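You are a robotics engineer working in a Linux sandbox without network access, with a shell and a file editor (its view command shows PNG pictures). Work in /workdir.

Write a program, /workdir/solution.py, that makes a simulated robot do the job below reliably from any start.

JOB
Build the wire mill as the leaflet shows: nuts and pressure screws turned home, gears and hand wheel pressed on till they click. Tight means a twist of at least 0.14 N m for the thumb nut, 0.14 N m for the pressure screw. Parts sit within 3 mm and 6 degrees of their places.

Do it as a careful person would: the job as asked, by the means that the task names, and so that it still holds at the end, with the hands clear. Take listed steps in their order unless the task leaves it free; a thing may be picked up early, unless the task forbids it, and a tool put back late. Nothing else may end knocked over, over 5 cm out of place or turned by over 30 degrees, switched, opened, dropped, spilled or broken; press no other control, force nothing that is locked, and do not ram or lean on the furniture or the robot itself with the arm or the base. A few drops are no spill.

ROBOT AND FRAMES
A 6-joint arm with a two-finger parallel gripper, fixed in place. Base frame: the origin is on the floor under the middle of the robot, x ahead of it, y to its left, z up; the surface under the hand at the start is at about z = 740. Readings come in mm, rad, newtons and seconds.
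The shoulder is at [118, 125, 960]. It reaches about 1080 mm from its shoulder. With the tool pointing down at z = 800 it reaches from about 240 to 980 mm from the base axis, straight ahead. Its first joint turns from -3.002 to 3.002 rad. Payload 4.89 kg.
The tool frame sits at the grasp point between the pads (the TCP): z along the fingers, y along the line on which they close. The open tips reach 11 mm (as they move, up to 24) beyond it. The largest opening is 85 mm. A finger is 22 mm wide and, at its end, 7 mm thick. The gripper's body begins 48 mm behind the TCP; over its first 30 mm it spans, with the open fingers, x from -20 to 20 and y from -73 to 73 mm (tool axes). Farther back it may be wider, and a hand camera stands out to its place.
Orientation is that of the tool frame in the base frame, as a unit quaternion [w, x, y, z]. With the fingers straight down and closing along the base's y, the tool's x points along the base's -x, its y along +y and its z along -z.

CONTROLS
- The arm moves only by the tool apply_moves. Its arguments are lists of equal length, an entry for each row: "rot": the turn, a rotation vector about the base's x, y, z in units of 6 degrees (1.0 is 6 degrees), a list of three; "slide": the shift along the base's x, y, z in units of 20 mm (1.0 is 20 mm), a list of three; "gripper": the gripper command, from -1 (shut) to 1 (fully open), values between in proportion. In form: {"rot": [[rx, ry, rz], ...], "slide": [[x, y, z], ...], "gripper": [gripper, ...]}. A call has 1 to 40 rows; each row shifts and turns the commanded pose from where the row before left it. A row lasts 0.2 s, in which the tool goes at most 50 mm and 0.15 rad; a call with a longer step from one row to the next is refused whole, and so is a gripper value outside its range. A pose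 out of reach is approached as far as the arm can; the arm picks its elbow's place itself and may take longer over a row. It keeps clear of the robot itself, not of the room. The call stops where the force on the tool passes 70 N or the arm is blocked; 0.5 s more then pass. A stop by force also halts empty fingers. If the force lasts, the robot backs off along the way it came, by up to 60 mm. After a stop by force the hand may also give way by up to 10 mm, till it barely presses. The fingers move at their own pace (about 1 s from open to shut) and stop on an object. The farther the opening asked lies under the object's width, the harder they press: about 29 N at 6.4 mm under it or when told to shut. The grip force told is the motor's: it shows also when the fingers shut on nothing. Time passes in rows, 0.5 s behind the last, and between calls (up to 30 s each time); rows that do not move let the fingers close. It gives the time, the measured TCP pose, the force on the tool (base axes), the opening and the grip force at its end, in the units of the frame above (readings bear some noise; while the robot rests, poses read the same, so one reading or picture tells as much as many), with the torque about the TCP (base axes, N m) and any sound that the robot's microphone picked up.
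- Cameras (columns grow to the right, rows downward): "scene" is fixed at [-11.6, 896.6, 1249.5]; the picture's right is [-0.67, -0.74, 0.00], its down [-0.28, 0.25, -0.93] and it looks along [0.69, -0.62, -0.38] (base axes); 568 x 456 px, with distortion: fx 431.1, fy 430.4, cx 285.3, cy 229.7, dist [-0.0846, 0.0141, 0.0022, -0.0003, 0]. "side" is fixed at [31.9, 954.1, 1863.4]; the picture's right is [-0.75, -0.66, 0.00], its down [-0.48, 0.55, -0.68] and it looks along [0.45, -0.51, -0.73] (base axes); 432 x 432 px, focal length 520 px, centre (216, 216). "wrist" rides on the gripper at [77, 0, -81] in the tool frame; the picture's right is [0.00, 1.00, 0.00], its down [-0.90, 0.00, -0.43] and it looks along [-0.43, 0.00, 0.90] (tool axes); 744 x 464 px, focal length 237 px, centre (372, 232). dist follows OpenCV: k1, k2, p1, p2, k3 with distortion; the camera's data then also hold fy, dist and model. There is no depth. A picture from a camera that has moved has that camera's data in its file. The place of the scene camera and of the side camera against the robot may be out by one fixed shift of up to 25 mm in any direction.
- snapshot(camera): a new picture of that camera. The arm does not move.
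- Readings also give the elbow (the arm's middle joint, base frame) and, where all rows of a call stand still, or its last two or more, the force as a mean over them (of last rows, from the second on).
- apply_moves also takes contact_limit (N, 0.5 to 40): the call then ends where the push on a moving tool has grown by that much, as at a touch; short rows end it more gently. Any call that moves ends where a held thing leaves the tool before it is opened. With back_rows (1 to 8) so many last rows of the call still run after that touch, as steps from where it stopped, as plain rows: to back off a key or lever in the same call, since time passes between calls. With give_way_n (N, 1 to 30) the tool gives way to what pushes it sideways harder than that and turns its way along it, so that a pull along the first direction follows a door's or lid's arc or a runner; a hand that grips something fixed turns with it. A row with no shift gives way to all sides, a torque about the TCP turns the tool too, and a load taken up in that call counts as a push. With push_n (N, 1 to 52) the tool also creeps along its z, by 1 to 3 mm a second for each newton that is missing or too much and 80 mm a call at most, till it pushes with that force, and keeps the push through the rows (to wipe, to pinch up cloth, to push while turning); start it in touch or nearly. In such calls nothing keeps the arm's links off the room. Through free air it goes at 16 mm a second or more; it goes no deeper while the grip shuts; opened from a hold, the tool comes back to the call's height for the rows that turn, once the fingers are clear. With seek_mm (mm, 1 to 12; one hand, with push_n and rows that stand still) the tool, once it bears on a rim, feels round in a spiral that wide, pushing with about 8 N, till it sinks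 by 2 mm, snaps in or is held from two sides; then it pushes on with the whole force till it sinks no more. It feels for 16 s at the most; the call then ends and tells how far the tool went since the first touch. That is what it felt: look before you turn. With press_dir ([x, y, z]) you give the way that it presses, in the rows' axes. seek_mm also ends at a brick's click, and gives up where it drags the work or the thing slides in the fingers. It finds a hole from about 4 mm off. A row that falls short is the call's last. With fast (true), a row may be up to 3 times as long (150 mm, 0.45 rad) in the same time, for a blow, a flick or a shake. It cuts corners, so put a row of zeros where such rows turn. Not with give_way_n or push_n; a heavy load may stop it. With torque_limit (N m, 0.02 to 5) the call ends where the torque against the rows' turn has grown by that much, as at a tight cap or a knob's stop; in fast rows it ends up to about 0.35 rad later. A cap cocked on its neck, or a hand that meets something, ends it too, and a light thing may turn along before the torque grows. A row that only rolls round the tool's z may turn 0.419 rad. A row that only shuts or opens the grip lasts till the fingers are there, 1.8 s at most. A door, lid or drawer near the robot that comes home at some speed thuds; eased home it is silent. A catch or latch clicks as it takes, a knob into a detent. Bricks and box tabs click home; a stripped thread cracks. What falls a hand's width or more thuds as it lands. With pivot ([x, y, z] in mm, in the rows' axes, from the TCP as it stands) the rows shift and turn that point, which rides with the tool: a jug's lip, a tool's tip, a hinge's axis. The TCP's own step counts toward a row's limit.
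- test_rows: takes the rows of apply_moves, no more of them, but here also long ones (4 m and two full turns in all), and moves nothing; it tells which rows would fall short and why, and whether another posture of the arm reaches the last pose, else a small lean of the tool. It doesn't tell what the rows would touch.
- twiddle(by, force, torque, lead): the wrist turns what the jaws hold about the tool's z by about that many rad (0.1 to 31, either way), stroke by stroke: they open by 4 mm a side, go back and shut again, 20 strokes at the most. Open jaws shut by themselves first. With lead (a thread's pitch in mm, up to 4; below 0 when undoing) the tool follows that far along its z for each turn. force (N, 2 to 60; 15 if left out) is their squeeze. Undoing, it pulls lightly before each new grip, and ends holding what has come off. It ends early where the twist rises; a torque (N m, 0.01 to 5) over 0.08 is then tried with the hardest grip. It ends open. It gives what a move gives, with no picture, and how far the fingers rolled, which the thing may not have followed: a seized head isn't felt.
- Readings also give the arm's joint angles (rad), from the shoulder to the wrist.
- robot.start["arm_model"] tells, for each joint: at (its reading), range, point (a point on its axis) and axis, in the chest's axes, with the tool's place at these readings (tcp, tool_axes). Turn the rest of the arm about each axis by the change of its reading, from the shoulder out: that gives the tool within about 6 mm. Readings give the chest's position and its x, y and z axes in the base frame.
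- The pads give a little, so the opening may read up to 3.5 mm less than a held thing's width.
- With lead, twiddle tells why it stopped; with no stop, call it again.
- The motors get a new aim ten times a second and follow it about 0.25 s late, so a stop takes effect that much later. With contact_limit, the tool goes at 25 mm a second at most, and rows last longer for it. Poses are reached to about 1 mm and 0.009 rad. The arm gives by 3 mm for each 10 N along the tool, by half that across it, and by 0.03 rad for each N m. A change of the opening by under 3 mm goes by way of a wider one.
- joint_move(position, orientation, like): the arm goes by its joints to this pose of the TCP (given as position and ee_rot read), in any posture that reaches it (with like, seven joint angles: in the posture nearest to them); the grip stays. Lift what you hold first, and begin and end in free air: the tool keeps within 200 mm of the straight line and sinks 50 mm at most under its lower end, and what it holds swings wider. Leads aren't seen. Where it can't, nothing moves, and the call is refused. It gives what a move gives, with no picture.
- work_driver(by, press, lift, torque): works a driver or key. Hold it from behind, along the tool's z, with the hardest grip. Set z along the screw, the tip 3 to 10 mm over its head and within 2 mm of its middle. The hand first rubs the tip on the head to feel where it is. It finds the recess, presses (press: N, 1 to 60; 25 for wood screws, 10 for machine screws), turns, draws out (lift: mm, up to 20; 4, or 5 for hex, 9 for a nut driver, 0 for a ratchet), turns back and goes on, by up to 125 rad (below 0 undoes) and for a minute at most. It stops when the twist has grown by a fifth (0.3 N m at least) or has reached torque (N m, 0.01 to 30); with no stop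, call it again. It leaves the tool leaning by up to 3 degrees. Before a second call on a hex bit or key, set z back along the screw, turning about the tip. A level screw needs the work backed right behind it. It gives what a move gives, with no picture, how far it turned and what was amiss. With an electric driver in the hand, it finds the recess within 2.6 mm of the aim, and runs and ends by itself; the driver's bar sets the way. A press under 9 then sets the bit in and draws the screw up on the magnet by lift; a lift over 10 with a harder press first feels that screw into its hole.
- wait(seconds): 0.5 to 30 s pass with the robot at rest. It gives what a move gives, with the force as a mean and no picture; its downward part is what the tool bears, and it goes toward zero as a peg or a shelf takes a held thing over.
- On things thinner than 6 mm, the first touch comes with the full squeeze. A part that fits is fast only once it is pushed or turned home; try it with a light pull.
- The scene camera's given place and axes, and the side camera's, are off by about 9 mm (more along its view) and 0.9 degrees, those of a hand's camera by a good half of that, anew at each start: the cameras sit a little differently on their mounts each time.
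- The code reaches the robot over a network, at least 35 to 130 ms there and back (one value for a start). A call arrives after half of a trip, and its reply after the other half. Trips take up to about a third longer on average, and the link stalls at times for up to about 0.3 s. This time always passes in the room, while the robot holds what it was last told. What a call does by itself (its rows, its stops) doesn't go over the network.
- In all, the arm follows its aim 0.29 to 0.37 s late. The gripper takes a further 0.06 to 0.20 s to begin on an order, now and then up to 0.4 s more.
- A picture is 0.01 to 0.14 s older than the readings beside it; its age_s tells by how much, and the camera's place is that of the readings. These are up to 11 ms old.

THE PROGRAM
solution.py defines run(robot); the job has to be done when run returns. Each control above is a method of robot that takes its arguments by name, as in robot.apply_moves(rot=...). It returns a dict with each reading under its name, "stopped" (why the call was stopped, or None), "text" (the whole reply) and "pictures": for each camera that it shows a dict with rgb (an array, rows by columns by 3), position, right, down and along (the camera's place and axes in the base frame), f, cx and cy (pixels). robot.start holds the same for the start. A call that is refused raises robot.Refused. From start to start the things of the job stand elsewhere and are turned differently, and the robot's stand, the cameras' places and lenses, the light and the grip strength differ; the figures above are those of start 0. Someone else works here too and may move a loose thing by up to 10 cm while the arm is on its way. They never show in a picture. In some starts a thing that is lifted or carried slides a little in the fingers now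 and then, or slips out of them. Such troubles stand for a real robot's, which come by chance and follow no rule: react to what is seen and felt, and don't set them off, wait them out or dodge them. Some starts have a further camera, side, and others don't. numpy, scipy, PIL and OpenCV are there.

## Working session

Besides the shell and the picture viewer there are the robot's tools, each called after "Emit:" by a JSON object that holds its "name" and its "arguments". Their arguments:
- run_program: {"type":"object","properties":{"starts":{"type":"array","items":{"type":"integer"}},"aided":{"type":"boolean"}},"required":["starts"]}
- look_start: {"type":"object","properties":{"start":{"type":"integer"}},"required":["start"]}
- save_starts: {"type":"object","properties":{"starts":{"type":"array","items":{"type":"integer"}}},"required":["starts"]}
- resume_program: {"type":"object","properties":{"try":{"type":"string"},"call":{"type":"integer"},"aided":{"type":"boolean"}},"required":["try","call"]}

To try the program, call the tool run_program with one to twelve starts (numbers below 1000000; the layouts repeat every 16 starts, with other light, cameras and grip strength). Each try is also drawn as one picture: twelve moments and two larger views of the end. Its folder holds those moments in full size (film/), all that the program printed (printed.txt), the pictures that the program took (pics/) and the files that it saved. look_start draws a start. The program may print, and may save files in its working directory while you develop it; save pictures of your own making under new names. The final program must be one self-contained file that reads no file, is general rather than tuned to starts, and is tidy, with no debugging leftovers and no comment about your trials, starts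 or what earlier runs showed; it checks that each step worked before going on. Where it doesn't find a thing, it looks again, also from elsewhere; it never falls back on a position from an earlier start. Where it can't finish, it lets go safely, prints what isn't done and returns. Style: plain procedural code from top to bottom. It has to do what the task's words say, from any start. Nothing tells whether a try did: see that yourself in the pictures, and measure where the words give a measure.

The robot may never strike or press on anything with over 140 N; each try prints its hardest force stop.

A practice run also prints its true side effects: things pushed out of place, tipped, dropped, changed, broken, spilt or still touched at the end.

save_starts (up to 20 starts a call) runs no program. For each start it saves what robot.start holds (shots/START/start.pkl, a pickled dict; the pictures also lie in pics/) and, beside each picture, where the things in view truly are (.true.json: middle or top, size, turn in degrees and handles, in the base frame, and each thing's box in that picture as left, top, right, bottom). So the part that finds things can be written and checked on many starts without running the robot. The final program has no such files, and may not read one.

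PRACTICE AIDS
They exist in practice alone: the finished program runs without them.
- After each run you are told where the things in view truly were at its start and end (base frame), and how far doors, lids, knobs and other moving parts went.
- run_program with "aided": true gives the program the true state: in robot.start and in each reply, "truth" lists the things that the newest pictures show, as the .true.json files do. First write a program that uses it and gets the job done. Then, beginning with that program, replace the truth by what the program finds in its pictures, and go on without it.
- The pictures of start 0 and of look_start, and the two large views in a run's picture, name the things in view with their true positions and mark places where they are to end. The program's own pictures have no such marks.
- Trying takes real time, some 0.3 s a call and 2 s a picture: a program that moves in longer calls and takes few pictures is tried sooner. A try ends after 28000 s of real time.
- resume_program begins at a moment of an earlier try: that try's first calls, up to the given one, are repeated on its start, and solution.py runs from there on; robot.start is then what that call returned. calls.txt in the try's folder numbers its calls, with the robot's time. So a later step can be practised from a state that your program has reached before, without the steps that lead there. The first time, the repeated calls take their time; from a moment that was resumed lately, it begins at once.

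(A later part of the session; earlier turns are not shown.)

```bash
cd /workdir && cat src/g_plan* src/h_steps*
```

```text
# ---------------------------------------------------------------- keeping clear of things

MAP = np.array([(-450, -800), (550, 800)])
FLOOR = np.float32(ground(np.stack(np.mgrid[slice(*MAP[:, 0]), slice(*MAP[:, 1])], axis=-1)))


def footprint(thing):
    """The cells that a thing covers on the map of the bench, and how high it stands in each."""
    if getattr(thing, "mapped", None) is not thing.pose:
        hull = apply(thing.pose, thing.shape.hull)[:, :2]
        low, high = np.clip([hull.min(0) - 1, hull.max(0) + 2], *MAP).astype(int)
        xy = np.stack(np.mgrid[low[0]:high[0], low[1]:high[1]], axis=-1, dtype=np.float32)
        tops = np.full(xy.shape[:2], TABLE, np.float32)
        for planes in np.float32(carried(thing.shape.bulk, thing.pose)):
            up = np.where(abs(planes[:, 2]) < 1e-4, 1e-4, planes[:, 2])
            z = (0.2 - xy @ planes[:, :2].T - planes[:, 3]) / up
            top = z[..., up > 0].min(-1)
            tops = np.where(top > z[..., up < 0].max(-1), np.maximum(tops, top), tops)
        thing.mapped, thing.cells = thing.pose, (tuple(map(slice, low - MAP[0], high - MAP[0])), tops)
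    return thing.cells


def relief(margin, but=()):
    """A height map of the bench with a cell for each mm, where all things are wider by a margin."""
    heights = FLOOR.copy()
    for thing in S.things:
        if thing.pose is not None and all(thing is not other for other in but):
            cells, tops = footprint(thing)
            heights[cells] = np.maximum(heights[cells], tops)
    form = cv2.MORPH_ELLIPSE if margin < 6 else cv2.MORPH_RECT
    return cv2.dilate(heights, cv2.getStructuringElement(form, (2 * margin + 1,) * 2))


def height_over(heights, points):
    cells = np.clip(points[..., :2] + np.float32(0.5 - MAP[0]), 0, np.float32(heights.shape) - 1).astype(np.int32)
    return points[..., 2] - heights[cells[..., 0], cells[..., 1]]


def headroom(heights, poses, points):
    """How far points that ride with each of the poses stay above a height map."""
    poses = np.float32(poses)
    return height_over(heights, np.float32(points) @ poses[:, :3, :3].mT + poses[:, None, :3, 3]).min(1)


@cache
def hand_points(gap, closed):
    """Points on the hand's surface, close together on the fingertips."""
    points = []
    for low, high in hand_boxes(gap, closed):
        step, more = (3.3, 0) if high[2] > 0 else (8, 1.5) if high[2] > -47 else (12, 3)
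        axes = [np.linspace(a - more, b + more, int((b - a) / step) + 2) for a, b in zip(low, high)]
        cloud = np.array(list(product(*axes)))
        points.append(cloud[((cloud == cloud[0]) | (cloud == cloud[-1])).any(1)])
    return np.float32(np.vstack(points))


def arm_room(heights, poses):
    """How far the wrist and the forearm stay above a height map at each of the tool poses."""
    centres = np.array([a + u * (b - a) for a, b in joints(np.array(poses)).links for u in np.linspace(0, 1, 6)])
    centres = np.float32(apply(inv(S.mill), centres + S.arm.base))
    return height_over(heights, centres[:, :, None] - np.float32(43 * SPIRAL[:66:3])).min((0, 2))


def caught(poses, points, gap, closed, margin=0.0):
    """For each tool pose and each point, whether the point is within a margin of the hand."""
    poses = np.float32(poses)
    x, y, z = ((np.float32(points) - poses[:, None, :3, 3]) @ poses[:, :3, :3]).transpose(2, 0, 1).copy()
    y, hit = abs(y), False
    for a, b in np.float32(hand_boxes(gap, closed)[6:] + np.multiply.outer((-margin, margin), (1, 1, 1))):
        hit = hit | (x > a[0]) & (x < b[0]) & (y > a[1]) & (y < b[1]) & (z > a[2]) & (z < b[2])
    return hit


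# ---------------------------------------------------------------- choosing a grasp

HOVER = 58  # how far back from a grasp the hand stops to look


def grasps(s):
    """All the ways to hold a shape: tool poses in its frame, how poor each hold is, and its pinch."""
    poses, costs, pinches = [], [], []
    offsets = np.array(list(product(range(-8, 9, 2), [0], np.arange(-6, 19, 1.5))))
    for (k, way), lean in product(enumerate(s.pinches), np.arange(0, 360, 7.5)):
        R = turn(Y, lean) @ DOWN
        patch = np.insert(way.patch, 1, 0, axis=1) @ R
        tips = patch.mean(0) + offsets
        depth, aside = tips[:, 2:] - patch[:, 2], abs(tips[:, :1] - patch[:, 0])
        held = (depth > 0.5) & (depth < 36) & (aside < 10.5)
        count, bite = held.sum(1) + 1e-9, (depth * held).max(1) + 1e-9
        middle = held @ patch / count[:, None]
        spread = np.sqrt(abs(held @ np.sum(patch ** 2, 1) / count - np.sum(middle ** 2, 1)))
        off = np.linalg.norm((middle - s.mass @ way.frames[0] @ R)[:, ::2], axis=1)
        cost = off / 20 + abs(offsets[:, 0]) / 12 + 2 / (1 + spread) + 8 / bite + 0.5 * (1 - count / len(patch))
        good = (count > 2.5) & (bite > 4)
        G = np.tile(pose(R=R), (good.sum(), 1, 1))
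        G[:, :3, 3] = (tips[good] - tip_reach(way.width) * Z) @ R.T
        for frame, flip in product(way.frames, HALF_TURNS[:2]):
            poses.append(np.float32(pose(R=frame) @ G @ pose(R=flip)))
            costs.append(cost[good] + way.cost)
            pinches += [k] * len(G)
    return np.vstack(poses), np.concatenate(costs), np.array(pinches)


@cache
def hand_corners(gap, closed):
    return np.vstack([corners(*b) for b in hand_boxes(gap, closed)])


def likely_grasps(thing, but, worst=np.inf):
    """The grasps of a part that are in reach where it lies and pass a rough check for room."""
    s, found = thing.shape, []
    G, cost, pinches = grasps(s)
    T = np.float32(thing.pose) @ G
    index = np.flatnonzero((tilt(T) < 61) & (abs(T[:, 2, 1]) < 0.7))
    index = index[reachable(T[index]) & reachable(T[index] @ pose(-HOVER * Z))]
    cost[index] += ((tilt(T[index]) / 45) ** 2 + 2 * abs(T[index, 2, 1])
                    + abs(joints(T[index]).roll - joints(S.tool).roll) / 12)
    for F in S.failed:
        cost += 4 * ((np.linalg.norm(T[:, :3, 3] - F[:3, 3], axis=1) < 20) & (T[:, :3, 2] @ F[:3, 2] > 0.96)
                     & (abs(T[:, :3, 1] @ F[:3, 1]) > 0.9))
    maps = [relief(margin, (thing, *but)) for margin in (4, 1)]
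    for k, way in enumerate(way for way in s.pinches if way.cost < worst):
        left, width = index[pinches[index] == k], way.width + 1 + 4.5 * len(s.outer)
        for heights, wider, extra in zip(maps, (15, 7), (0, 0.5)):
            opening = min(85, way.width + wider + 3 * len(s.outer))
            some = left[headroom(heights, T[left], hand_corners(opening, way.width)) > 1.4]
            some = some[~caught(G[some], s.hull[::1 + len(s.hull) // 40], width + 5, width).any(1)]
            some = some[arm_room(heights, T[some]) > 4] if len(some) else some
            found += [Bag(G=G[i].astype(float), cost=cost[i] + extra, pinch=way, opening=opening, heights=heights)
                      for i in some]
    return found


def is_free(heights, T, grasp):
    """Whether the hand can come to T along its fingers and close there."""
    line = [T @ pose(-back * Z) for back in (0, 10, 22, 38, HOVER)]
    return (headroom(heights, line[:1], hand_points(grasp.opening, grasp.pinch.width))[0] > 1.4
            and headroom(heights, line[1:], hand_points(grasp.opening, grasp.opening)).min() > 1.4
            and arm_room(heights, line[::4]).min() > 4)


def can_take(thing, grasp):
    """Whether a grasp is free of other things and meets the part nowhere but at the pads."""
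    if not hasattr(grasp, "free"):
        s, line = thing.shape, [grasp.G @ pose(-back * Z) for back in (-1.5, 15)]
        width = grasp.pinch.width + 1 + 4.5 * len(s.outer)
        grasp.free = (is_free(grasp.heights, thing.pose @ grasp.G, grasp)
                      and not caught(line, s.skin, width + 5, width).any())
    return grasp.free


def seats_of(thing, step):
    """The poses in which a part may end, each with what it costs to choose it."""
    s = thing.shape
    spins = range(0, 360, 30) if s.round or step.name == "hand wheel" else [0]
    seats = [(step.pose @ pose(R=F @ turn(Z, a)), 3.0 * (a > 0 and not s.round)) for F in s.twins for a in spins]
    return [(seat, cost + apart(seat, thing.pose)[1] / 200) for seat, cost in seats]


def plan_step(thing, step, but=()):
    """A grasp that takes a part straight to its place, with the seat and how far short of it to let go; or None."""
    start = -step.way * (step.entry + step.lead)
    around, seats = relief(4, (thing, *but, *built())), seats_of(thing, step)
    if headroom(around, [shifted(step.pose, u * start) for u in (0, 0.5, 1)], thing.shape.skin).min() < 3:
        return None
    found, options = likely_grasps(thing, but, 1), []
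    G, costs = np.reshape([grasp.G for grasp in found], (-1, 4, 4)), np.array([grasp.cost for grasp in found])
    for k, (seat, extra) in enumerate(seats):
        T = seat @ G
        index = np.flatnonzero((tilt(T) < step.lean + 1) & (abs(T[:, 2, 1]) < 0.05) & (T[:, :3, 2] @ step.way > -0.01)
                               & (abs(T[:, :3, 1] @ step.across) < 0.05))
        index = index[reachable(T[index]) & reachable(shifted(T[index], start + 30 * Z))]
        effort = costs + extra + (tilt(T) / 45) ** 2 + 3 * np.maximum(0, T[:, :3, 0] @ step.way)
        options += [(effort[i] + drop / 10, i, k, drop, found[i].pinch.width)
                    for i in index for drop in np.arange(0, step.drop + 0.1, 2.5)]
    _, index, seat, drop, width = np.reshape(sorted(options), (-1, 5)).T
    T = np.array([seat for seat, _ in seats])[seat.astype(int)] @ G[index.astype(int)]
    T[:, :3, 3] -= np.outer(drop, step.way)
    mill = np.vstack([apply(t.pose, t.shape.skin) + step.way * back for t in built() for back in (0, 7, 14)])
    left = np.arange(len(T))
    while len(left):
        k, left = left[0], left[1:]
        grasp, gaps = found[int(index[k])], (min(85, round(width[k] + 7)), width[k])
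        hit = mill[caught(T[k:k + 1], mill, *gaps, 1.2)[0]]
        line = [shifted(T[k], u * (start + drop[k] * step.way)) for u in (0, 0.5, 1)]
        if len(hit):
            left = left[(width[left] != width[k]) | ~caught(T[left], hit[::1 + len(hit) // 4], *gaps, 1.2).any(1)]
        elif min(headroom(around, line, hand_points(*gaps)).min() + 5, arm_room(around, line).min()) < 8:
            left = left[(T[left, :3, :3] * T[k, :3, :3]).sum((1, 2)) < 2.999]
        elif not can_take(thing, grasp):
            left = left[index[left] != index[k]]
        else:
            return Bag(**vars(grasp), seat=seats[int(seat[k])][0], drop=drop[k])
    return None


def free_spots(thing, but):
    """Places on the mat, away from the mill's gear side, with room for a leaning hand; the nearest first."""
    heights, spots, chosen = relief(1, (thing, *but)), grid(380, 10)[:, :2], []
    room = cv2.distanceTransform(np.uint8(heights == 0), cv2.DIST_L2, 3)[tuple((spots - MAP[0]).astype(int).T)]
    room[(abs(spots[:, 0]) < 85) & (spots[:, 1] < 0) & (spots[:, 1] > -200)] = 0
    spots, room = spots[room > room.max() / 3], room[room > room.max() / 3] - thing.shape.radius
    outward = spots - apply(inv(S.mill), S.arm.base)[:2]
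    T = np.array([pose((*xy, 28), hand(np.degrees(np.arctan2(y, x)), 42)) for xy, (x, y) in zip(spots, outward)])
    handy = reachable(T) & (arm_room(heights, T) > 15) & (headroom(heights, T, hand_points(50, 50)) > 0)
    T[:, :3, :3] = hand(0)
    way = np.linalg.norm(spots - thing.pose[:2, 3], axis=1) + np.hypot(*spots.T)
    for i in np.argsort(way / 40 - np.minimum(room, 35) - 25 * handy - 30 * (joints(T).spare > 25)):
        if room[i] > 8 and len(chosen) < 10 and all(np.linalg.norm(spots[i] - spot) > 35 for spot in chosen):
            chosen.append(spots[i])
    return chosen


def plan_aside(thing, step, but=()):
    """A grasp that sets a part down on free mat, as near to its final attitude as can be; or None.
    A squat part may be let go on an edge, from where it tips the rest of the way."""
    s, found, spots = thing.shape, likely_grasps(thing, but), free_spots(thing, but)
    if not found or not spots:
        return None
    G, costs = np.array([grasp.G for grasp in found]), np.array([grasp.cost for grasp in found])
    low = np.array([apply(grasp.G, hand_corners(grasp.opening, grasp.pinch.width)) for grasp in found], np.float32)
    heights, wanted, options = relief(4, (thing, *but)), [seat[2, :3] for seat, _ in seats_of(thing, step)], []
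    for rest, edge in product(s.rests[abs(s.rests).max(1) > 0.93], (0, 22, -22) if s.radius < 36 else [0]):
        top = min(wanted, key=lambda other: angle(rest, other))
        up = Rotation.from_rotvec(np.radians(edge) * G[:, :3, 1]).apply(rest)
        lean = np.degrees(np.arccos(np.clip(-np.sum(G[:, :3, 2] * up, 1), -1, 1)))
        drop = np.maximum(0, 1.5 + (up @ s.hull.T).min(1) - np.einsum("nij,nj->ni", low, up).min(1))
        effort = costs + (lean / 45) ** 2 + angle(rest, top) / 8 + drop / 4 + abs(edge) / 50
        index = np.flatnonzero((lean < 56) & (abs(G[:, :3, 1] @ rest) < 0.2) & (drop < 4.5))
        options += [(effort[i], i, up[i], np.cross(rest, np.cross(top, rest)), drop[i]) for i in index]
    for _, i, up, top, drop in sorted(options, key=lambda option: option[0])[:3000]:
        if can_take(thing, found[i]):
            seats = np.array([standing(s, turn(Z, yaw) @ swing(up, Z), xy, drop)
                              for xy in spots for yaw in range(0, 360, 30)])
            T, start = seats @ G[i], thing.pose @ G[i]
            outward = unit(seats[:, :3, 3] - apply(inv(S.mill), S.arm.base)) * (1, 1, 0)
            effort = (np.arange(len(T)) // 12 / 4 + abs(joints(T).roll - joints(start).roll) / 2
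                      + np.linalg.norm(T[:, :3, 2] - start[:3, 2], axis=1)
                      + 6 * np.sum(seats[:, :3, :3] @ top * outward, axis=1))
            index = np.flatnonzero(reachable(T) & reachable(T @ pose(-HOVER * Z)))
            for k in index[effort[index].argsort()]:
                if is_free(heights, T[k], found[i]):
                    return Bag(**vars(found[i]), seat=shifted(seats[k], -drop * Z), drop=drop)
    return None


# ---------------------------------------------------------------- the leaflet's steps

def make_step(name, place, entry, lead, lean, way=-Z, across=0 * X, drop=0, R=np.eye(3), fasten=None, sink=0):
    """A part goes along way to its place. It meets the mill at entry mm from there and starts lead mm before that.
    The hand may lean so far, must not close along across, and may let go by drop mm early.
    A thread takes the part on by sink mm."""
    return Bag(name=name, pose=pose(place, R), entry=entry, lead=lead, lean=lean, way=way, across=across, drop=drop,
               fasten=fasten, sink=sink, part=None, turns=0)


LEVEL, SQUARE = turn(X, 90), turn(Z, 90)
CRADLED = {"grooved roll": (-145, 275, 19.6), "plain roll": (-75, 275, 19.6), "black gear": (-150, -285, 15.6),
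           "white gear": (-150, -345, 15.6), "hand wheel": (-63.4, -221, 36)}
STEPS = [*[make_step("bearing", (0, y, 42), 76.8, 30, 8, across=X, drop=3, R=SQUARE) for y in (42, -42)],
         make_step("grooved roll", (0, 0, 51), 16, 90, 8, R=LEVEL),
         *[make_step("red block", (0, y, 67), 59.7, 30, 15, across=X, drop=5, R=SQUARE) for y in (42, -42)],
         make_step("plain roll", (0, 0, 84), 16, 56, 8, R=LEVEL),
         *[make_step("black block", (0, y, 95), 26.8, 30, 15, across=X, drop=8, R=SQUARE) for y in (42, -42)],
         make_step("top plate", (0, 0, 121), 25, 12, 30),
         *[make_step("thumb nut", (y / 2, y, 133.8), 9, 12, 15, fasten="turn", sink=6) for y in (42, -42)],
         make_step("white gear", (0, -61.5, 84), 14.5, 12, 46, way=Y, drop=5, R=LEVEL, fasten="press"),
         make_step("black gear", (0, -61.5, 51), 18.4, 28, 46, way=Y, drop=10, R=LEVEL, fasten="press"),
         make_step("hand wheel", (0, -79.2, 51), 17, 12, 46, way=Y, drop=5, R=LEVEL, fasten="press"),
         *[make_step("pressure screw", (0, y, 155.6), 5.8, 12, 38, across=Y, fasten="turn", sink=8.1)
           for y in (42, -42)],
         make_step("pinion", (0, 0, 160.5), 17.5, 12, 30)]
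```

```bash
cd /workdir && cat src/i_look*
```

```text
# ---------------------------------------------------------------- getting about and looking

EYE = np.array([77.0, 0, -81])  # the wrist camera's place on the tool


def is_gripped():
    return S.gap > S.grasp.pinch.width - 6 and S.reply["grip_force"] > 8


def check_grip(stopped):
    if S.held and (not is_gripped() or "left" in (stopped or "")):
        raise Trouble(f"the {S.held.name} slipped out of the fingers")


def go(*goals, step=42.0, degrees=7.5):
    """Move through free air. If something is in the way, back off the way that the hand came."""
    path = [S.tool, *rows_to(goals, step, degrees)]
    stopped = follow(path[1:])
    check_grip(stopped)
    if stopped or apart(S.tool, goals[-1])[0] > 12:
        reached = np.argmin([sum(apart(S.tool, T)) for T in path])
        follow(rows_to(path[max(0, reached - 1)::-1][:2]))
        raise Trouble(f"the arm did not get through: {stopped or 'out of reach'}")


def aim(T, within=0.7):
    """Correct what is left of the way to a pose."""
    for _ in range(3):
        off, degrees = apart(S.tool, T)
        if off > within or degrees > within + 0.2:
            go(T)


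def safe_heights(poses):
    """How high the TCP has to be for hand, arm and load to pass over everything at each of the poses."""
    heights, points = np.maximum(relief(13), 42), hand_points(85, 0 if S.held else 40)
    if S.held:
        points = np.vstack([points, apply(S.hold, S.held.shape.skin)])
    return poses[:, 2, 3] + 12 - np.minimum(headroom(heights, poses, points), arm_room(heights, poses))


def travel(goal, gap=None):
    """Go to a pose, no higher than it takes to pass over everything."""
    S.asked = gap or S.asked
    path = np.array([S.tool] + between(S.tool, goal, 13, 2.5))
    steps = abs(np.subtract.outer(range(len(path)), range(len(path))))
    z = np.maximum(path[:, 2, 3], (safe_heights(path) - 9 * np.maximum(0, steps - 2)).max(1))
    path[:, 2, 3] = np.minimum(np.maximum.accumulate(z), np.maximum.accumulate(z[::-1])[::-1])
    rise, sink = int(path[0, 2, 3] > S.tool[2, 3] + 2), int(path[-1, 2, 3] > goal[2, 3] + 2)
    go(*[path[0]] * 2 * rise, *path[3:-1:3], *[path[-1]] * 2 * sink, goal, step=48, degrees=8)


def look(target, distance, yaw, lean, off=0.0):
    """A view of a target from the given side, or from as near to that as the arm gets."""
    for more in range(0, 50, 5):
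        R = hand(yaw * (1 - more / 60), lean + more)
        T = pose(target - distance * R @ turn(Y, -off) @ Z - R @ EYE, R)
        T[2, 3] = max(T[2, 3], safe_heights(T[None])[0])
        if reachable(T):
            break
    travel(T, 85)
    return snapshot()


def bluest(view):
    """Where on the bench a view shows something blue and as tall as the mill's frame."""
    r, _, b = np.log(cv2.resize(view.rgb, None, fx=0.5, fy=0.5, interpolation=cv2.INTER_AREA) + 8.0).transpose(2, 0, 1)
    blue, spots = ramp(b - r, 0.2, 0.8), grid(1000, 10)
    spots = spots[(spots[:, 0] > 400) & (np.hypot(*spots.T[:2]) > 600)]
    index, inside = pixels_of(view, spots[:, None] + np.vstack([grid(40, 20, [5]), grid(20, 20, (40, 70, 100))]))
    return spots[(blue.take(index) * inside).sum(1).argmax()]


def find_mill():
    """Find the mill's frame, roughly at first, and take the measure of it and of the camera. Returns the views."""
    guess = bluest(view_of(S.robot.start["pictures"]["scene"]))
    for x, y in [guess[:2], *product((650, 800), (0, 300, -300, 600))]:
        options = [pose((x - back, y, 300), hand(0, 10)) for back in range(70, 400, 30)]
        go(shifted(S.tool, (300 - S.tool[2, 3]) * Z), next((T for T in options if reachable(T)), options[0]))
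        view = snapshot()
        p = bluest(view)
        guesses = search(FRAME, [view], [pose(p, turn(Z, a)) for a in range(-90, 90, 4)], grid(36, 3), 3)
        fitted = [fit(FRAME, T, [view], (8, 6, 4, 3, 2, 1.5), (15, 15, 10, 1.5, 1.5, 6)) for T in guesses]
        share, T = max(((found / (due + 100), T) for T in fitted for due, found in [agreement(FRAME, T, [view])]),
                       key=lambda result: result[0])
        note('mill', guess, p, share, T)
        if share > 0.35:
            break
    else:
        raise Trouble("the mill's frame is not to be seen")
    S.mill = S.mill @ twin(FRAME, pose(T[:3, 3] * (1, 1, 0), swing(T[:3, 2], Z) @ T[:3, :3]), np.eye(4))
    S.back_wall, S.side_wall = BENCH[1, 0], BENCH[0, 1]
    take(S.reply)
    add_thing("frame", FRAME, np.eye(4), True)
    S.leaflet = add_thing("leaflet", finish(leaflet_shape()), pose((125, 0, TABLE)), True)
    views = [look(70 * Z, *side) for side in ((260, 0, 10, 5), (200, 0, 40), (200, -80, 30, 3), (200, 80, 30, 3),
                                              (230, 150, 0, 15))]
    S.leaflet.pose, S.things = None, S.things[:1]
    align(views)
    calibrate(views, (4, 3, 2, 1.5))
    take(S.reply)
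    return views


def sweep():
    """Views of the whole bench from above."""
    views = []
    for x, y in [(-130, y) for y in (-380, -190, 0, 190, 380)] + [(40, y) for y in (380, 190, 0, -190, -380)]:
        options = [pose((x - 3 * lean, y, 195), hand(0, lean)) for lean in range(0, 45, 5)]
        T = next((T for T in options if reachable(T)), None)
        if T is not None:
            T[2, 3] = max(T[2, 3], safe_heights(T[None])[0])
            travel(T, 85)
            views.append(snapshot())
    return views


def survey(views):
    """Find the leaflet and all the parts."""
    views += sweep()
    calibrate(views, (3, 2, 1.5, 1.5))
    take(S.reply)
    for x, y, *size in HOLDERS:
        add_thing("holder", finish(holder_shape(*size)), pose((x, y, 0)), True)
    for view in views[5:]:
        study(view)
    S.leaflet.pose = find_leaflet(views[5:])
    S.things.append(S.leaflet)
    for s in STEPS:
        add_thing(s.name, KINDS[s.name], pose(CRADLED[s.name], LEVEL) if s.name in CRADLED else None)
    update(views)


def is_there(thing, views):
    """Whether the views bear out a part's pose, or None if they show too little of it."""
    s, chosen = thing.shape, best_views(views, thing.pose[:3, 3], 3, thing)
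    if agreement(s, thing.pose, chosen, thing)[0] < 130:
        return None
    T = fit(s, thing.pose, chosen, (2, 1.5), (1, 1, 0.5, 1, 1, 2), but=thing)
    note('there', thing.name, len(chosen), clarity(thing, T, chosen), filled(s, T, chosen), mismatch(s, T, thing.pose))
    return bool(clarity(thing, T, chosen) > 1.1 and mismatch(s, T, thing.pose) < 3)


def update(views, centre=np.zeros(3), reach=700):
    """Forget the parts that are no longer where they were, and find the missing ones."""
    for view in views:
        study(view)
    for thing in loose():
        if apart(thing.pose, pose(centre))[0] < reach - 60 and is_there(thing, views) is False:
            forget(thing)
    find_parts(views, centre, reach)


def look_around(p):
    """Look at a place from three sides and take stock of the parts round it."""
    p = np.array([p[0], p[1], 10])
    yaws = (-65, 0, 65) if unwound_yaw(S.tool) < 0 else (65, 0, -65)
    views = [look(p, 215, yaw, 15) for yaw in yaws]
    update(views, p, 230)
    return views


def look_at_mill():
    sides = [(230, 150, 0, 15), (200, 80, 30, 3), (200, 0, 40), (200, -80, 30, 3), (230, -150, 0, 15)]
    views = [look(70 * Z, *side) for side in sides[::-1 if unwound_yaw(S.tool) < 0 else 1]]
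    for view in views:
        study(view)
    return views


def hunt(name):
    """The loose parts of a name, after looking ever more widely for those that are missing."""
    def lost():
        return [thing for thing in missing() if thing.name == name]

    for thing in lost():
        if thing.pose is None and thing.last is not None:
            look_around(thing.last[:3, 3])
    if lost():
        update(sweep())
    if lost():
        views = look_at_mill()
        for view in views:
            study_mill(view, KINDS[name].colour)
        find_parts(views, reach=100, anyhow=True, heights=range(14, 180, 11))
    for p in product((-120, 70), (-300, -100, 100, 300)):
        if lost():
            find_parts(look_around(p), np.array([*p, 0]), 200, anyhow=True)
    things = [thing for thing in loose() if thing.name == name]
    if not things:
        raise Trouble(f"no {name} is to be seen")
    return things


def confirm(thing):
    """Look whether a part and its neighbours still lie where they did. If not, find them anew."""
    s, view, was = thing.shape, snapshot(), thing.pose
    study(view)
    turned = [pose(was[:3, 3], turn(Z, a) @ was[:3, :3]) for a in range(-30, 31, 10)]
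    fitted = [fit(s, T, [view], (4, 3, 2, 1.5), (1.5, 1.5, 1e-3, 1e-3, 1e-3, 4), but=thing)
              for T in (was, *search(s, [view], turned, grid(15, 1.5), 1), *[was @ F for F in s.flips])]
    own, *rivals = shares(s, fitted, [view], thing)
    again = doubts(s, was) > 0
    note('confirm', thing.name, own, np.array(rivals), clarity(thing, fitted[0], [view]), filled(s, fitted[0], [view]), mismatch(s, fitted[0], was), again, fitted[0])
    if clarity(thing, fitted[0], [view]) < (0.9 if again else 1.3) or own < max(rivals) - (0.2 if again else 0.04):
        s.doubted.append(was)
        forget(thing)
        look_around(was[:3, 3])
        return False
    thing.pose, thing.sure = fitted[0], np.inf
    gone = [t for t in loose() if t is not thing and apart(t.pose, was)[0] < 170 and is_there(t, [view]) is False]
    if gone and not again:
        s.doubted.append(thing.pose)
        look_around((gone[0].pose[:3, 3] + was[:3, 3]) / 2)
        return False
    return True


def look_in_hand():
    """Measure how the held part sits between the fingers. If it has slid, then most likely downwards."""
    s, view, T = S.held.shape, snapshot(), S.tool @ S.hold
    closing = S.tool[:3, 1]
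    along = T[:3, 2] if abs(T[:3, 2] @ closing) < 0.7 else T[:3, 1]
    axes = np.c_[np.cross(closing, along), closing, along]
    spin, pads = S.grasp.pinch.spin, S.tool @ pose(15 * Z)
    still = fit(s, T, [view], (3, 2, 1.5), (0.6, 0.1, 0.6, 0.3, 1.5, spin / 2), axes)
    turned = [pads @ pose(R=turn(Y, a)) @ inv(pads) @ T @ pose(R=turn(Z, b)) for a in range(-24, 25, 4)
              for b in ([0] if s.round or spin < 2 else range(-18, 19, 6))]
    shifts = grid(11, 1)[:, [0, 2, 1]] @ S.tool[:3, :3].T
    guesses = search(s, [view], turned, shifts, 3) + search(s, [view], [T], np.outer(range(2, 12), -Z), 1)
    slid = [fit(s, U, [view], (4, 3, 2, 1.5), (3, 0.1, 3, 0.3, 6, spin), axes) for U in guesses]
    odd = [min(0.2, 0.05 + 0.04 * np.hypot(*(U - T)[:2, 3])) for U in slid]
    best = (still, *slid)[np.argmax(shares(s, [still, *slid], [view]) - [0, *odd])]
    note('inhand', S.held.name, shares(s, [still, *slid], [view]), np.r_[(best - T)[:3, 3], np.degrees(rotvec(best[:3, :3] @ T[:3, :3].T))], best is still, best)
    S.hold = inv(S.tool) @ best


def own_colour(thing, T, views):
    """The share of a part's visible surface that has the right colour in the views if it stands at T."""
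    s, hits = thing.shape, [0.4]
    for view in views:
        points = apply(T, s.skin[::1 + len(s.skin) // 300])
        planes = np.vstack([screens(view, T[:3, 3], s.radius, thing), carried(s.planes, T)])
        index, inside = pixels_of(view, points)
        index = index[inside & ~hidden(planes, points, camera(view)[:3, 3], 0.6)]
        hits += list(view.colours.reshape(-1, 5)[index, s.colour] / 255)
    return np.mean(hits)


def seen_in_mill(thing, step, home, views):
    """The pose in which the views show a part at home or on the way there, or None."""
    s, views = thing.shape, best_views(views, home[:3, 3], 3, thing) or views
    turned = [home @ pose(R=turn(Z, a)) for a in (range(-40, 41, 4) if step.name == "pinion" else [0])]
    shifts = -np.outer(np.arange(step.entry + step.sink if len(views) > 1 else 1), step.way)
    fitted = [fit(s, T, views, (3, 2, 1.5), (1, 1, 1, 1, 1, 2), but=thing)
              for T in (home, *search(s, views, turned, shifts, 1))]
    share = shares(s, fitted, views, thing)
    best = int(share[1] > share[0] + 0.05)
    note('seated', step.name, len(views), share, clarity(thing, fitted[best], views), own_colour(thing, fitted[best], views), (fitted[best] - home)[:3, 3], apart(fitted[best], home)[1])
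    seen = clarity(thing, fitted[best], views) > 1.1 and (thing.built or own_colour(thing, fitted[best], views) > 0.2)
    return fitted[best] if seen else None


def is_home(T, home):
    return T is not None and apart(T, home)[0] < 3 and apart(T, home)[1] < 4.5
```

```bash
cd /workdir && cat src/j_work*; cat dev.py devlog.py tmp/keep.py
```

```text
# ---------------------------------------------------------------- handling the parts

def touch(T, limit, step=5):
    """Move towards a pose until the push grows by a limit. Returns whether it did."""
    stopped = follow(rows_to([T], step), contact_limit=limit)
    check_grip(stopped)
    return bool(stopped)


def take_up(thing, grasp):
    """Pick a part up. Returns False if things no longer lie as planned."""
    S.failed.append(thing.pose @ grasp.G)
    travel(thing.pose @ grasp.G @ pose(-HOVER * Z), grasp.opening)
    if not confirm(thing):
        S.failed.pop()
        return False
    T, width = thing.pose @ grasp.G, grasp.pinch.width
    go(T @ pose(-14 * Z), step=16)
    if not touch(T, 5, 3.5):
        aim(T)
    elif apart(S.tool, T)[0] < 3.5:
        go(S.tool @ pose(-Z))
    else:
        note('bumped', apart(S.tool, T)[0], S.force)
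        go(T @ pose(-HOVER * Z), step=16)
        forget(thing)
        look_around(thing.last[:3, 3])
        return False
    planned, seen = inv(grasp.G), inv(S.tool) @ thing.pose
    grip(0)
    S.hold = shifted(planned, (seen - planned)[:3, 3] * (1, 0, 1))
    S.held, S.grasp = thing, grasp
    forget(thing)
    note('gripped', thing.name, width, S.gap, seen[:3, 3] - planned[:3, 3])
    if abs(S.gap - width) > 4:
        let_go(thing.last, 40)
        raise Trouble(f"the fingers missed the {thing.name}")
    S.failed.pop()
    go(shifted(S.tool, 24 * Z), step=8)
    return True


def let_go(T, back, opening=None):
    """Open the fingers, take the part to be at T and draw back along them."""
    S.held.pose, S.held = T, None
    grip(opening or S.grasp.opening)
    go(S.tool @ pose(-back * Z), step=14)


def put_down(seat, drop):
    """Set the held part down as seat says, or let go of it from drop mm above that."""
    s, planned = S.held.shape, seat @ inv(S.hold)
    travel(shifted(planned, (drop + 20) * Z))
    look_in_hand()
    if tilt(seat @ inv(S.hold)) > max(30, tilt(planned) + 3):
        seat = standing(s, (planned @ S.hold)[:3, :3], seat[:2, 3], seat[2, 3] + lowest(s, seat[:3, :3]))
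    go(shifted(seat @ inv(S.hold), (drop + 7) * Z), step=12)
    touch(shifted(seat @ inv(S.hold), (drop or -3) * Z), 3, 1.2)
    let_go(seat if seat is S.held.last else tipped(s, seat), 30)


def way_left(step):
    return (step.pose[:3, 3] - (S.tool @ S.hold)[:3, 3]) @ step.way


def insert(step, plan):
    """Bring the held part to its place, feeling for the way in where it bears on a rim."""
    def short_by(mm):
        return shifted(plan.seat @ inv(S.hold), -step.way * mm)

    travel(short_by(step.entry + step.lead))
    for _ in range(3):
        look_in_hand()
        go(short_by(step.entry + step.lead))
        if step.lead > 20:
            touch(short_by(step.entry + 3), 6)
        else:
            go(short_by(step.entry + 3), step=6)
        aim(short_by(step.entry + 3))
        for _ in range(4):
            met = touch(short_by(max(plan.drop, min(step.entry - 6, way_left(step) - 6))), 4, 2)
            note('entered', met, way_left(step), S.force)
            if way_left(step) < step.entry - 3.5:
                met = touch(shifted(S.tool, step.way * (way_left(step) - plan.drop)), 8)
                note('deep', met, way_left(step), plan.drop, S.force)
                if not met or way_left(step) < plan.drop + 2.5:
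                    return
            check_grip(follow([S.tool] * 3, push_n=8, seek_mm=3, press_dir=(S.mill[:3, :3] @ step.way).tolist()))
            note('sought', way_left(step), S.force)
            if way_left(step) < plan.drop + 2.5:
                return
            if way_left(step) > step.entry - 3.5:
                break
        go(shifted(S.tool, -step.way * (step.entry + step.lead - way_left(step))), step=8)
    raise Trouble(f"the {step.name} does not go into its place")


def roll_to(yaw, gap, **options):
    """Set the fingers, then roll the upright tool to a yaw."""
    by = yaw - unwound_yaw(S.tool)
    n = int(abs(by) / 23) + 1
    rows = [pose(S.tool[:3, 3], turn(Z, by * i / n) @ S.tool[:3, :3]) for i in range(n + 1)]
    return follow(rows, [gap] * len(rows), **options)


def tighten():
    """Twist with the hardest grip. Returns whether the twist rose to well over what counts as tight."""
    for torque in (0.22, 0.175):
        stopped = take(S.robot.twiddle(by=0.9, torque=torque))
        note('twiddle', torque, stopped)
        if "rose" in (stopped or ""):
            return True
    return False


def turn_home(step):
    """Run a nut or a screw down its thread with a grip that slides before it strips, then tighten it."""
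    nut = step.name == "thumb nut"
    width, tips = (21.4, 123.5) if nut else (50.8, 138.5)
    place = np.r_[step.pose[:2, 3], tips + tip_reach(width)]
    free = unwound_yaw(S.tool) + np.degrees(joints(S.tool).roll)
    middle, half = (free, 140) if nut else (90 if free > 0 else -90, 60)
    half = min(half, 165 - abs(middle - free))
    start, tight = pose(place, hand(middle + half)), False
    S.asked = width + 9
    go(shifted(S.tool, max(0, place[2] + 25 - S.tool[2, 3]) * Z), shifted(start, 25 * Z))
    touch(start, 6)
    for stroke in range(int(1800 / half)):
        aim(start, 1.6 if stroke else 0.7)
        stopped = roll_to(middle - half, width - 117 / width, torque_limit=0.1)
        step.turns += (middle + half - unwound_yaw(S.tool)) / 360
        note('stroke', stroke, step.turns, S.gap, S.reply["grip_force"], S.force, S.reply["ft_torque"], unwound_yaw(S.tool) - middle, stopped)
        if S.gap < width - 1.7:
            break
        roll_to(middle + half, width + 9)
        if stopped:
            aim(start)
            tight = tighten()
            if tight:
                break
            roll_to(middle + half, width + 9)
    S.asked = width + 9
    go(S.tool, shifted(S.tool, 45 * Z), step=14)
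    if not tight or step.turns < 3.5:
        raise Trouble(f"the {step.name} does not turn home")


def press_home(step):
    """Push a gear or the wheel along its shaft with the edges of both fingertips till it clicks."""
    face, gap = (9.6 if step.name == "hand wheel" else 7), 14
    R = turn(X, 12) @ hand(90)
    home = pose(step.pose[:3, 3] - face * Y - R @ (-11, 0, tip_reach(gap)), R)
    start = shifted(home, (step.part.pose[1, 3] - step.pose[1, 3] - 6) * Y)
    travel(shifted(start, (0, -8, 40)), gap)
    go(start, step=14)
    aim(start)
    for limit in (7, 10, 14, 14):
        if "snap" not in S.heard:
            met = touch(shifted(home, 3 * Y), limit, 1)
            note('press', limit, met, S.tool[:3, 3] - home[:3, 3], S.force, S.heard)
    go(start, step=6)
    go(shifted(start, (0, -8, 40)), step=14)
    if "snap" not in S.heard:
        raise Trouble(f"the {step.name} does not click")


# ---------------------------------------------------------------- building the mill

def in_the_way(thing, step, planner):
    """The loose parts that have to go before a planner finds a grasp for a part."""
    def distance(other):
        return min(apart(other.pose, T)[0] for T in (thing.pose, step.pose))

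    near = sorted((t for t in loose() if t is not thing and distance(t) < 200),
                  key=lambda other: distance(other) + 999 * (other.name in CRADLED), reverse=True)
    if not near or not planner(thing, step, near):
        return []
    for other in list(near):
        rest = [t for t in near if t is not other]
        if rest and planner(thing, step, rest):
            near = rest
    return near


def next_move(step):
    """The part to take up next for a step, the plan for it, and whether that brings it to its place."""
    things = hunt(step.name)
    plans = [(plan.cost, i, plan) for i, thing in enumerate(things) for plan in [plan_step(thing, step)] if plan]
    if plans:
        return things[min(plans)[1]], min(plans)[2], True
    asides = [(thing, plan, False) for thing in things for plan in [plan_aside(thing, step)] if plan]
    for thing, plan, _ in asides if step.name not in CRADLED else []:
        moved = Bag(**vars(thing) | {"pose": tipped(thing.shape, plan.seat)})
        if min(angle(thing.pose[2, :3], seat[2, :3]) for seat, _ in seats_of(thing, step)) > 10:
            return thing, plan, False
        if plan_step(moved, step, [thing]):
            return thing, plan, False
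    for planner in [plan_step] if asides else [plan_step, plan_aside]:
        for other in in_the_way(things[0], step, planner):
            plan = plan_aside(other, next(s for s in STEPS if s.name == other.name))
            if plan:
                return other, plan, False
    if not asides:
        raise Trouble(f"there is no way to grasp the {step.name}")
    return asides[0]


def bring(step):
    """Get a part into its place, by way of the mat where it has to be turned or another one is in the way."""
    for _ in range(12):
        thing, plan, direct = next_move(step)
        note('plan', thing.name, direct, plan.pinch.width, plan.opening, plan.cost, plan.drop, tilt(thing.pose @ plan.G), tilt(plan.seat @ plan.G), thing.pose)
        if not take_up(thing, plan):
            continue
        if not direct:
            put_down(plan.seat, plan.drop)
            continue
        S.heard = ""
        insert(step, plan)
        seat = plan.seat
        if step.fasten == "press":
            if not plan.drop:
                touch(shifted(S.tool, (way_left(step) + 3) * Y), 7, 1)
                note('pushed', way_left(step), S.heard)
            seat = shifted(seat, -way_left(step) * Y)
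        step.part, thing.built = thing, True
        return let_go(seat, 10 if step.fasten == "turn" else 45, min(85, plan.pinch.width + 7))
    raise Trouble(f"the {step.name} could not be brought to its place")


def home_of(thing, step):
    """The pose in which a part is to end."""
    R = step.pose[:3, :3] if thing.pose is None else thing.pose[:3, :3]
    return shifted(twin(thing.shape, step.pose, pose(R=R)), step.sink * step.way)


def fasten(step):
    """Press or turn a part home where its step calls for that, and check that it is there."""
    thing = step.part
    if step.fasten == "press" and "snap" not in S.heard:
        press_home(step)
    if step.fasten == "turn":
        turn_home(step)
    thing.pose = home = home_of(thing, step)
    if step.fasten != "press":
        view = snapshot()
        study(view)
        if not (is_home(seen_in_mill(thing, step, home, [view]), home)
                or is_home(seen_in_mill(thing, step, home, look_at_mill()), home)):
            raise Trouble(f"the {step.name} is not to be seen in its place")


def recover(step):
    """After a mishap, put back what is still held, or else look where the part has got to."""
    if S.held and is_gripped():
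        return put_down(S.held.last, 0)
    thing, p = S.held or step.part, S.tool[:3, 3]
    if S.held:
        S.held = None
        grip(S.grasp.pinch.width + 7)
    go(S.tool @ pose(-25 * Z), step=14)
    if not thing or thing.name != step.name or not thing.built and np.hypot(*(p - step.pose[:3, 3])[:2]) > 60:
        return look_around(p)
    thing.pose = home = home_of(thing, step)
    views = look_at_mill()
    thing.pose = seen_in_mill(thing, step, home, views)
    thing.built = is_home(thing.pose, home) or thing.pose is not None and bool(step.fasten)
    step.part = thing if thing.built else None
    if thing.pose is None:
        update(views, reach=260)


def carry_out(step):
    """Do one step of the leaflet, over again where something goes amiss."""
    troubles = []
    while len(troubles) < 10 and all(troubles.count(why) < 3 or "slipped" in why for why in troubles):
        try:
            if troubles:
                recover(step)
            if not step.part:
                bring(step)
            return fasten(step)
        except Trouble as error:
            troubles.append(str(error))
            note('TROUBLE', str(error))
    raise Trouble(troubles[-1])


def leave():
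    """Set down what is still held and take the hand clear of everything."""
    try:
        if S.held and is_gripped():
            put_down(S.held.last, 0)
    except Trouble as error:
        print(f"Could not put the part back: {error}.")
    if S.held:
        touch_down = rows_to([pose((*S.tool[:2, 3], 10), S.tool[:3, :3])], 5)
        follow(touch_down, contact_limit=4)
        grip(min(85, S.gap + 15))
    follow(rows_to([shifted(S.tool, 60 * Z)]))


def run(robot):
    S.robot, S.mill, S.mount = robot, pose(752 * Z), np.eye(4)
    S.back_wall, S.side_wall = np.inf, -np.inf
    S.things, S.failed, S.held, S.asked, S.heard = [], [], None, 85, ""
    measure_arm(robot.start)
    take(robot.start)
    done = 0
    try:
        survey(find_mill())
        for step in STEPS:
            note('STEP', done, step.name)
            carry_out(step)
            done += 1
    except (Trouble, robot.Refused) as error:
        print(f"Stopped: {error}. Not done: {', '.join(step.name for step in STEPS[done:])}.")
    leave()
"""offline harness: exec(open('dev.py').read())"""
import os; os.environ['OPENBLAS_NUM_THREADS']='1'
import sys,glob,json,pickle,time; sys.path.insert(0,'/workdir')
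for _f in sorted(glob.glob('/workdir/src/*.py')): exec(compile(open(_f).read(),_f,'exec'))
import geo; from mont import mont
np.set_printoptions(precision=2,suppress=True,linewidth=170)
NOM=pose((77,0,-81),np.array([[0,1,0],[-.90,0,-.43],[-.43,0,.90]]).T)
def rundir(k): return glob.glob(f'/workdir/runs/01[01]_start{k}')[0]
def start_of(k): return pickle.load(open(f'/workdir/shots/{k}/start.pkl','rb'))
def truth_of(k):
    d=json.load(open(glob.glob(f'/workdir/shots/{k}/**/*scene.true.json',recursive=True)[0])); return d['things'] if isinstance(d,dict) else d
def true_mill(k):
    g=[t for t in truth_of(k) if t['name']=='black steel gear'][0]; R=turn(Z,g['yaw']); return pose(np.array(g['centre'])-R@[-150,-285,15],R)
def rig_of(p): return pose(p['position'],Rotation.from_matrix(np.transpose([p[k] for k in('right','down','along')])).as_matrix())
def mount_of(st):
    w,x,y,z=st['ee_rot']; return inv(pose(st['position'],Rotation.from_quat([x,y,z,w]).as_matrix()))@rig_of(st['pictures']['wrist'])
def load_views(k,which=None):
    st=start_of(k); N=mount_of(st); d=rundir(k); fs=sorted(glob.glob(d+'/pics/*_wrist.png'))[1:]
    L=[l.split() for l in open(d+'/printed.txt') if l.startswith('PIC')]; V=[]
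    for i,(f,l) in enumerate(zip(fs,L)):
        if which is not None and i not in which: continue
        p=geo.load(f); S.tool=inv(S.mill)@rig_of(p)@inv(N); S.gap=85; v=view_of(p); v.tag=l[1]
        if l[2][0]=='[': v.at=np.array(json.loads(l[2]))
        V.append(v)
    return V
def overlay(s,T,view,k=3,pad=8,but=None,size=None):
    rows=seen_edges(s,T,view,but)
    if len(rows)==0: return np.zeros((20,20,3),np.uint8)
    m=measure(view,rows,T,2); lo=np.maximum(m.uv.min(0).astype(int)-pad,0); hi=m.uv.max(0).astype(int)+pad
    im=view.rgb[lo[1]:hi[1],lo[0]:hi[0],::-1]
    if size: k=size/max(im.shape[:2])
    im=cv2.resize(im,None,fx=k,fy=k,interpolation=cv2.INTER_CUBIC)
    for q,e,g in zip(m.uv,m.offset,m.contrast):
        cv2.circle(im,tuple((((q-lo+.5)*k-.5)*16).astype(int)),14,(0,255,0) if abs(e)<.8 and g>4 else (255,0,255),-1,cv2.LINE_AA,4)
    return im[::-1,::-1].copy()
def allrows(s,eye):
    s.edges, s.sides = np.reshape(s.edges, (-1, 7)), np.reshape(s.sides, (-1, 8))
    centre, axis, r = s.sides[:, :3], s.sides[:, 3:6], s.sides[:, 6:7]
    out = eye - centre - axis * np.sum((eye - centre) * axis, axis=1, keepdims=True)
    k = abs(r) / (np.linalg.norm(out, axis=1, keepdims=True) + 1e-9)
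    limb = centre + abs(r) * k * unit(out) + r * np.sqrt(abs(1 - k * k)) * np.cross(axis, unit(out))
    return np.vstack([s.edges, np.hstack([limb, axis, s.sides[:, 7:]])])
def pfit(build,x,data,spans=(5,3,2,2,1.5),free=None,hand=True):
    """data: (mill,mount,T,view)"""
    x=dict(x); free=free or list(x)
    for span in spans:
        s=build(Bag(**x)); pl=planes_of(s.solids); alt=[build(Bag(**{**x,f:x[f]+1e-4})) for f in free]; J=[];o=[];W=[]
        for S.mill,S.mount,T,v in data:
            eye=camera(v)[:3,3]; e=apply(inv(T),eye); rows=allrows(s,e); P=apply(T,rows[:,:3]); uv,d=project(v,P)
            ok=~hidden(pl,rows[:,:3],e)&(d>30)&(uv>4).all(1)&(uv<v.size-5).all(1)
            if hand: ok&=~hidden(screens(v,T[:3,3],400,None),P,eye,.6)
            if ok.sum()<3: continue
            m=measure(v,rows[ok],T,span)
            J.append(np.array([np.sum(((allrows(a,e)-rows)[ok,:3]@T[:3,:3].T)*m.pull,1)/1e-4 for a in alt]).T); o.append(m.offset); W.append(np.minimum(m.pixels,5)*m.straight*m.contrast**2/(m.contrast**2+100))
        J=np.vstack(J);o=np.concatenate(o);W=np.concatenate(W);st=np.zeros(len(free))
        for k in(.6,.4,.3,.2,.2):
            JW=J.T*(W/(1+((o-J@st)/(k*span))**2)); st=np.linalg.solve(JW@J+np.eye(len(free))*.3,JW@o)
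        for f,d in zip(free,st): x[f]+=d
    print(' '.join(f'{f}={x[f]:.2f}' for f in free),'| med',np.median(abs(o[W>.5])).round(2)); return x
TN={'bronze_bearing':'bearing','red_spring_block':'red block','black_pressure_block':'black block','top_plate':'top plate','brass_pinion':'pinion','thumb_nut':'thumb nut','pressure_screw':'pressure screw','hand_wheel':'hand wheel','black_steel_gear':'black gear'}
CAL=pickle.load(open('/workdir/tmp/cal.pkl','rb'))
def desc(T): return f'{T[:3,3].round(1)} z{T[:3,2].round(2)} x{T[:3,0].round(2)}'
def fixtures():
    S.things=[Bag(name='frame',shape=FRAME,pose=np.eye(4),fixed=True,built=True)]+[Bag(built=False,name='holder',shape=finish(holder_shape(*h[2:])),pose=pose((*h[:2],0)),fixed=True) for h in HOLDERS]
CR={'grooved roll':pose((-145,275,19.5),turn(X,90)),'plain roll':pose((-75,275,19.5),turn(X,90)),'black gear':pose((-150,-285,15),turn(X,90)),'white gear':pose((-150,-345,15),turn(X,90)),'hand wheel':pose((-63,-221,36),turn(X,90))}
COUNT={'bearing':2,'red block':2,'black block':2,'thumb nut':2,'pressure screw':2}
FOUND=pickle.load(open('/workdir/tmp/found.pkl','rb')); LF=finish(leaflet_shape())
def world(k,parts=True):
    S.mill,S.mount=CAL[k]; fixtures(); S.leaflet=Bag(name='leaflet',shape=LF,pose=FOUND[k][0][1],fixed=True,built=False); S.things.append(S.leaflet)
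    if parts: S.things+=[Bag(last=None,sure=9,name=n,shape=KINDS[n],pose=levelled(KINDS[n],T),fixed=False,built=False) for n,T in FOUND[k][1:]]
def note(*a): pass
def replay(run,n):
    """restore S from the dev log at picture n of a run and return its view"""
    d=f'/workdir/runs/{run}'; s=pickle.load(open(f'{d}/st/p{n}.pkl','rb')); S.mill,S.mount,S.tool,S.gap,S.hold=s['mill'],s['mount'],s['tool'],s['gap'],s['hold']
    hs=iter(HOLDERS); S.things=[]; S.truth=s['truth']; S.heldname=s['held']
    for nm,T,b in s['things']:
        sh={'frame':FRAME,'leaflet':LF}.get(nm) or (HS[len([t for t in S.things if t.name=='holder'])] if nm=='holder' else KINDS[nm])
        S.things.append(Bag(last=None,sure=9,name=nm,shape=sh,pose=T,built=b,fixed=nm in('frame','leaflet','holder')))
        if nm=='leaflet': S.leaflet=S.things[-1]
    S.grey=s.get('grey',getattr(S,'grey',None))
    return view_of(geo.load(sorted(glob.glob(d+'/pics/*_wrist.png'),key=lambda f:int(f.split('/')[-1].split('_')[0]))[n]))
HS=[finish(holder_shape(*h[2:])) for h in HOLDERS]
def crop(v,p,half=60,k=3):
    u,w=project(v,np.array(p,float))[0].astype(int); im=cv2.getRectSubPix(v.rgb,(2*half,2*half),(float(u),float(w)))
    return cv2.resize(im[::-1,::-1,::-1],None,fx=k,fy=k,interpolation=cv2.INTER_CUBIC)
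S.heard=""; S.held=None; S.failed=[]; S.back_wall,S.side_wall=420,-700
def restore(run,step):
    s=pickle.load(open(f'/workdir/runs/{run}/state{step}.pkl','rb')); S.mill,S.mount=s['mill'],s['mount']; S.things=[]; measure_arm(start_of(int(run.split('start')[1])%16))
    for nm,T,b in s['things']:
        sh={'frame':FRAME,'leaflet':LF}.get(nm) or (HS[len([t for t in S.things if t.name=='holder'])] if nm=='holder' else KINDS[nm])
        S.things.append(Bag(last=None,sure=9,name=nm,shape=sh,pose=T,built=b,fixed=nm in('frame','leaflet','holder')))
        if nm=='leaflet': S.leaflet=S.things[-1]
"""dev only: logging wrapper appended to the built solution"""
import time as _t, pickle as _p, traceback as _tb, os as _os
CAP=2200
_log=open('log.txt','w',buffering=1); _D=Bag(n=0,pic=0,t0=_t.time(),time=0,truth=None)
def _f(a):
    if isinstance(a,np.ndarray) and a.shape==(4,4): return f'<{_f(a[:3,3])} z{np.round(a[:3,2],2).tolist()} x{np.round(a[:3,0],2).tolist()}>'.replace(', ',',')
    if isinstance(a,np.ndarray): return str(np.round(a.astype(float),2 if abs(a).max()<1.01 else 1).tolist()).replace(', ',',') if a.size else '[]'
    if isinstance(a,(float,np.floating)): return f'{a:.2f}'
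    if isinstance(a,(list,tuple)): return '['+' '.join(map(_f,a))+']'
    return str(a).replace('\n',' | ')
def note(*a):
    _log.write(f'{_D.time:6.1f} #{_D.n} p{_D.pic} '+' '.join(map(_f,a))+'\n')
    if a[0]=='STEP':
        _log.write(f'   cpu {_t.process_time():.0f} real {_t.time()-_D.t0:.0f}\n')
        _p.dump(dict(mill=S.mill,mount=S.mount,call=_D.n,things=[(t.name,t.pose,t.built) for t in S.things]),open(f'state{a[1]}.pkl','wb'))
    if a[0] in('confirm','inhand','seated') and _D.truth:
        T=a[-1] if a[0]!='seated' else STEPS[0].pose; s=KINDS[a[1]]; c=apply(T,(s.hull.min(0)+s.hull.max(0))/2)
        th=[(apply(inv(S.mill),t['centre']),t) for t in _D.truth if t['name'].split()[-1]==a[1].split()[-1] and (a[1].split()[-1] not in('block','gear','roll') or t['name'].split()[0]==a[1].split()[0])]
        if a[0]=='seated': _log.write('      true '+' '.join(f"{_f(p)} tilt {t['tilt']}" for p,t in th if np.hypot(*p[:2])<110)+'\n')
        elif th: p,t=min(th,key=lambda e:np.linalg.norm(e[0]-c)); _log.write(f"      err {_f(c-p)} tilt {t['tilt']}\n")
class _Robot:
    def __init__(s,r): s.r=r; s.start=r.start; s.Refused=r.Refused; s.calls=open('replies.txt','w',buffering=1)
    def __getattr__(s,name):
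        def call(**k):
            if _D.time>CAP: raise SystemError('time cap')
            r=getattr(s.r,name)(**k); _D.n+=1; _D.time=r.get('time_s',_D.time)
            if 'truth' in r: _D.truth=r['truth']['things'] if isinstance(r['truth'],dict) else r['truth']
            if name=='snapshot':
                _D.pic+=1; _p.dump(dict(mill=S.mill,mount=S.mount,tool=S.tool,gap=S.gap,held=S.held and S.held.name,hold=getattr(S,'hold',None),truth=_D.truth,things=[(t.name,t.pose,t.built) for t in S.things]),open(f'st/p{_D.pic}.pkl','wb'))
            else:
                x=[l for l in r['text'].split('\n') if l.split(':')[0] not in('time_s','position','ee_rot','contact_force','ft_torque','finger_gap','grip_force','joint angles','elbow','chest position','chest axes',"joints allow a turn about the tool's z of")]
                s.calls.write(f"#{_D.n} {_D.time:.1f} {name} {len(k.get('rot',[]))} { {a:(np.round(b,2).tolist()) for a,b in k.items() if a not in('rot','slide','gripper')} or ''} p{_f(apply(inv(S.mill),r['position']))} F{_f(S.mill[:3,:3].T@r['contact_force'])} T{_f(S.mill[:3,:3].T@r['ft_torque'])} gap {r['finger_gap']} {r['grip_force']} {' | '.join(x)[:330]}\n")
            return r
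        return call
_run=run
def run(robot):
    _os.makedirs('st',exist_ok=True)
    try: _run(_Robot(robot))
    except Exception: _log.write(_tb.format_exc()); print(_tb.format_exc()[-300:])
    note('END',f'cpu {_t.process_time():.0f} real {_t.time()-_D.t0:.0f}')

_carry=carry_out
def carry_out(step):
    try: _carry(step)
    except Trouble as e:
        note('FAILED',str(e)); print('F',step.name)
        if S.held or not step.fasten: raise
```

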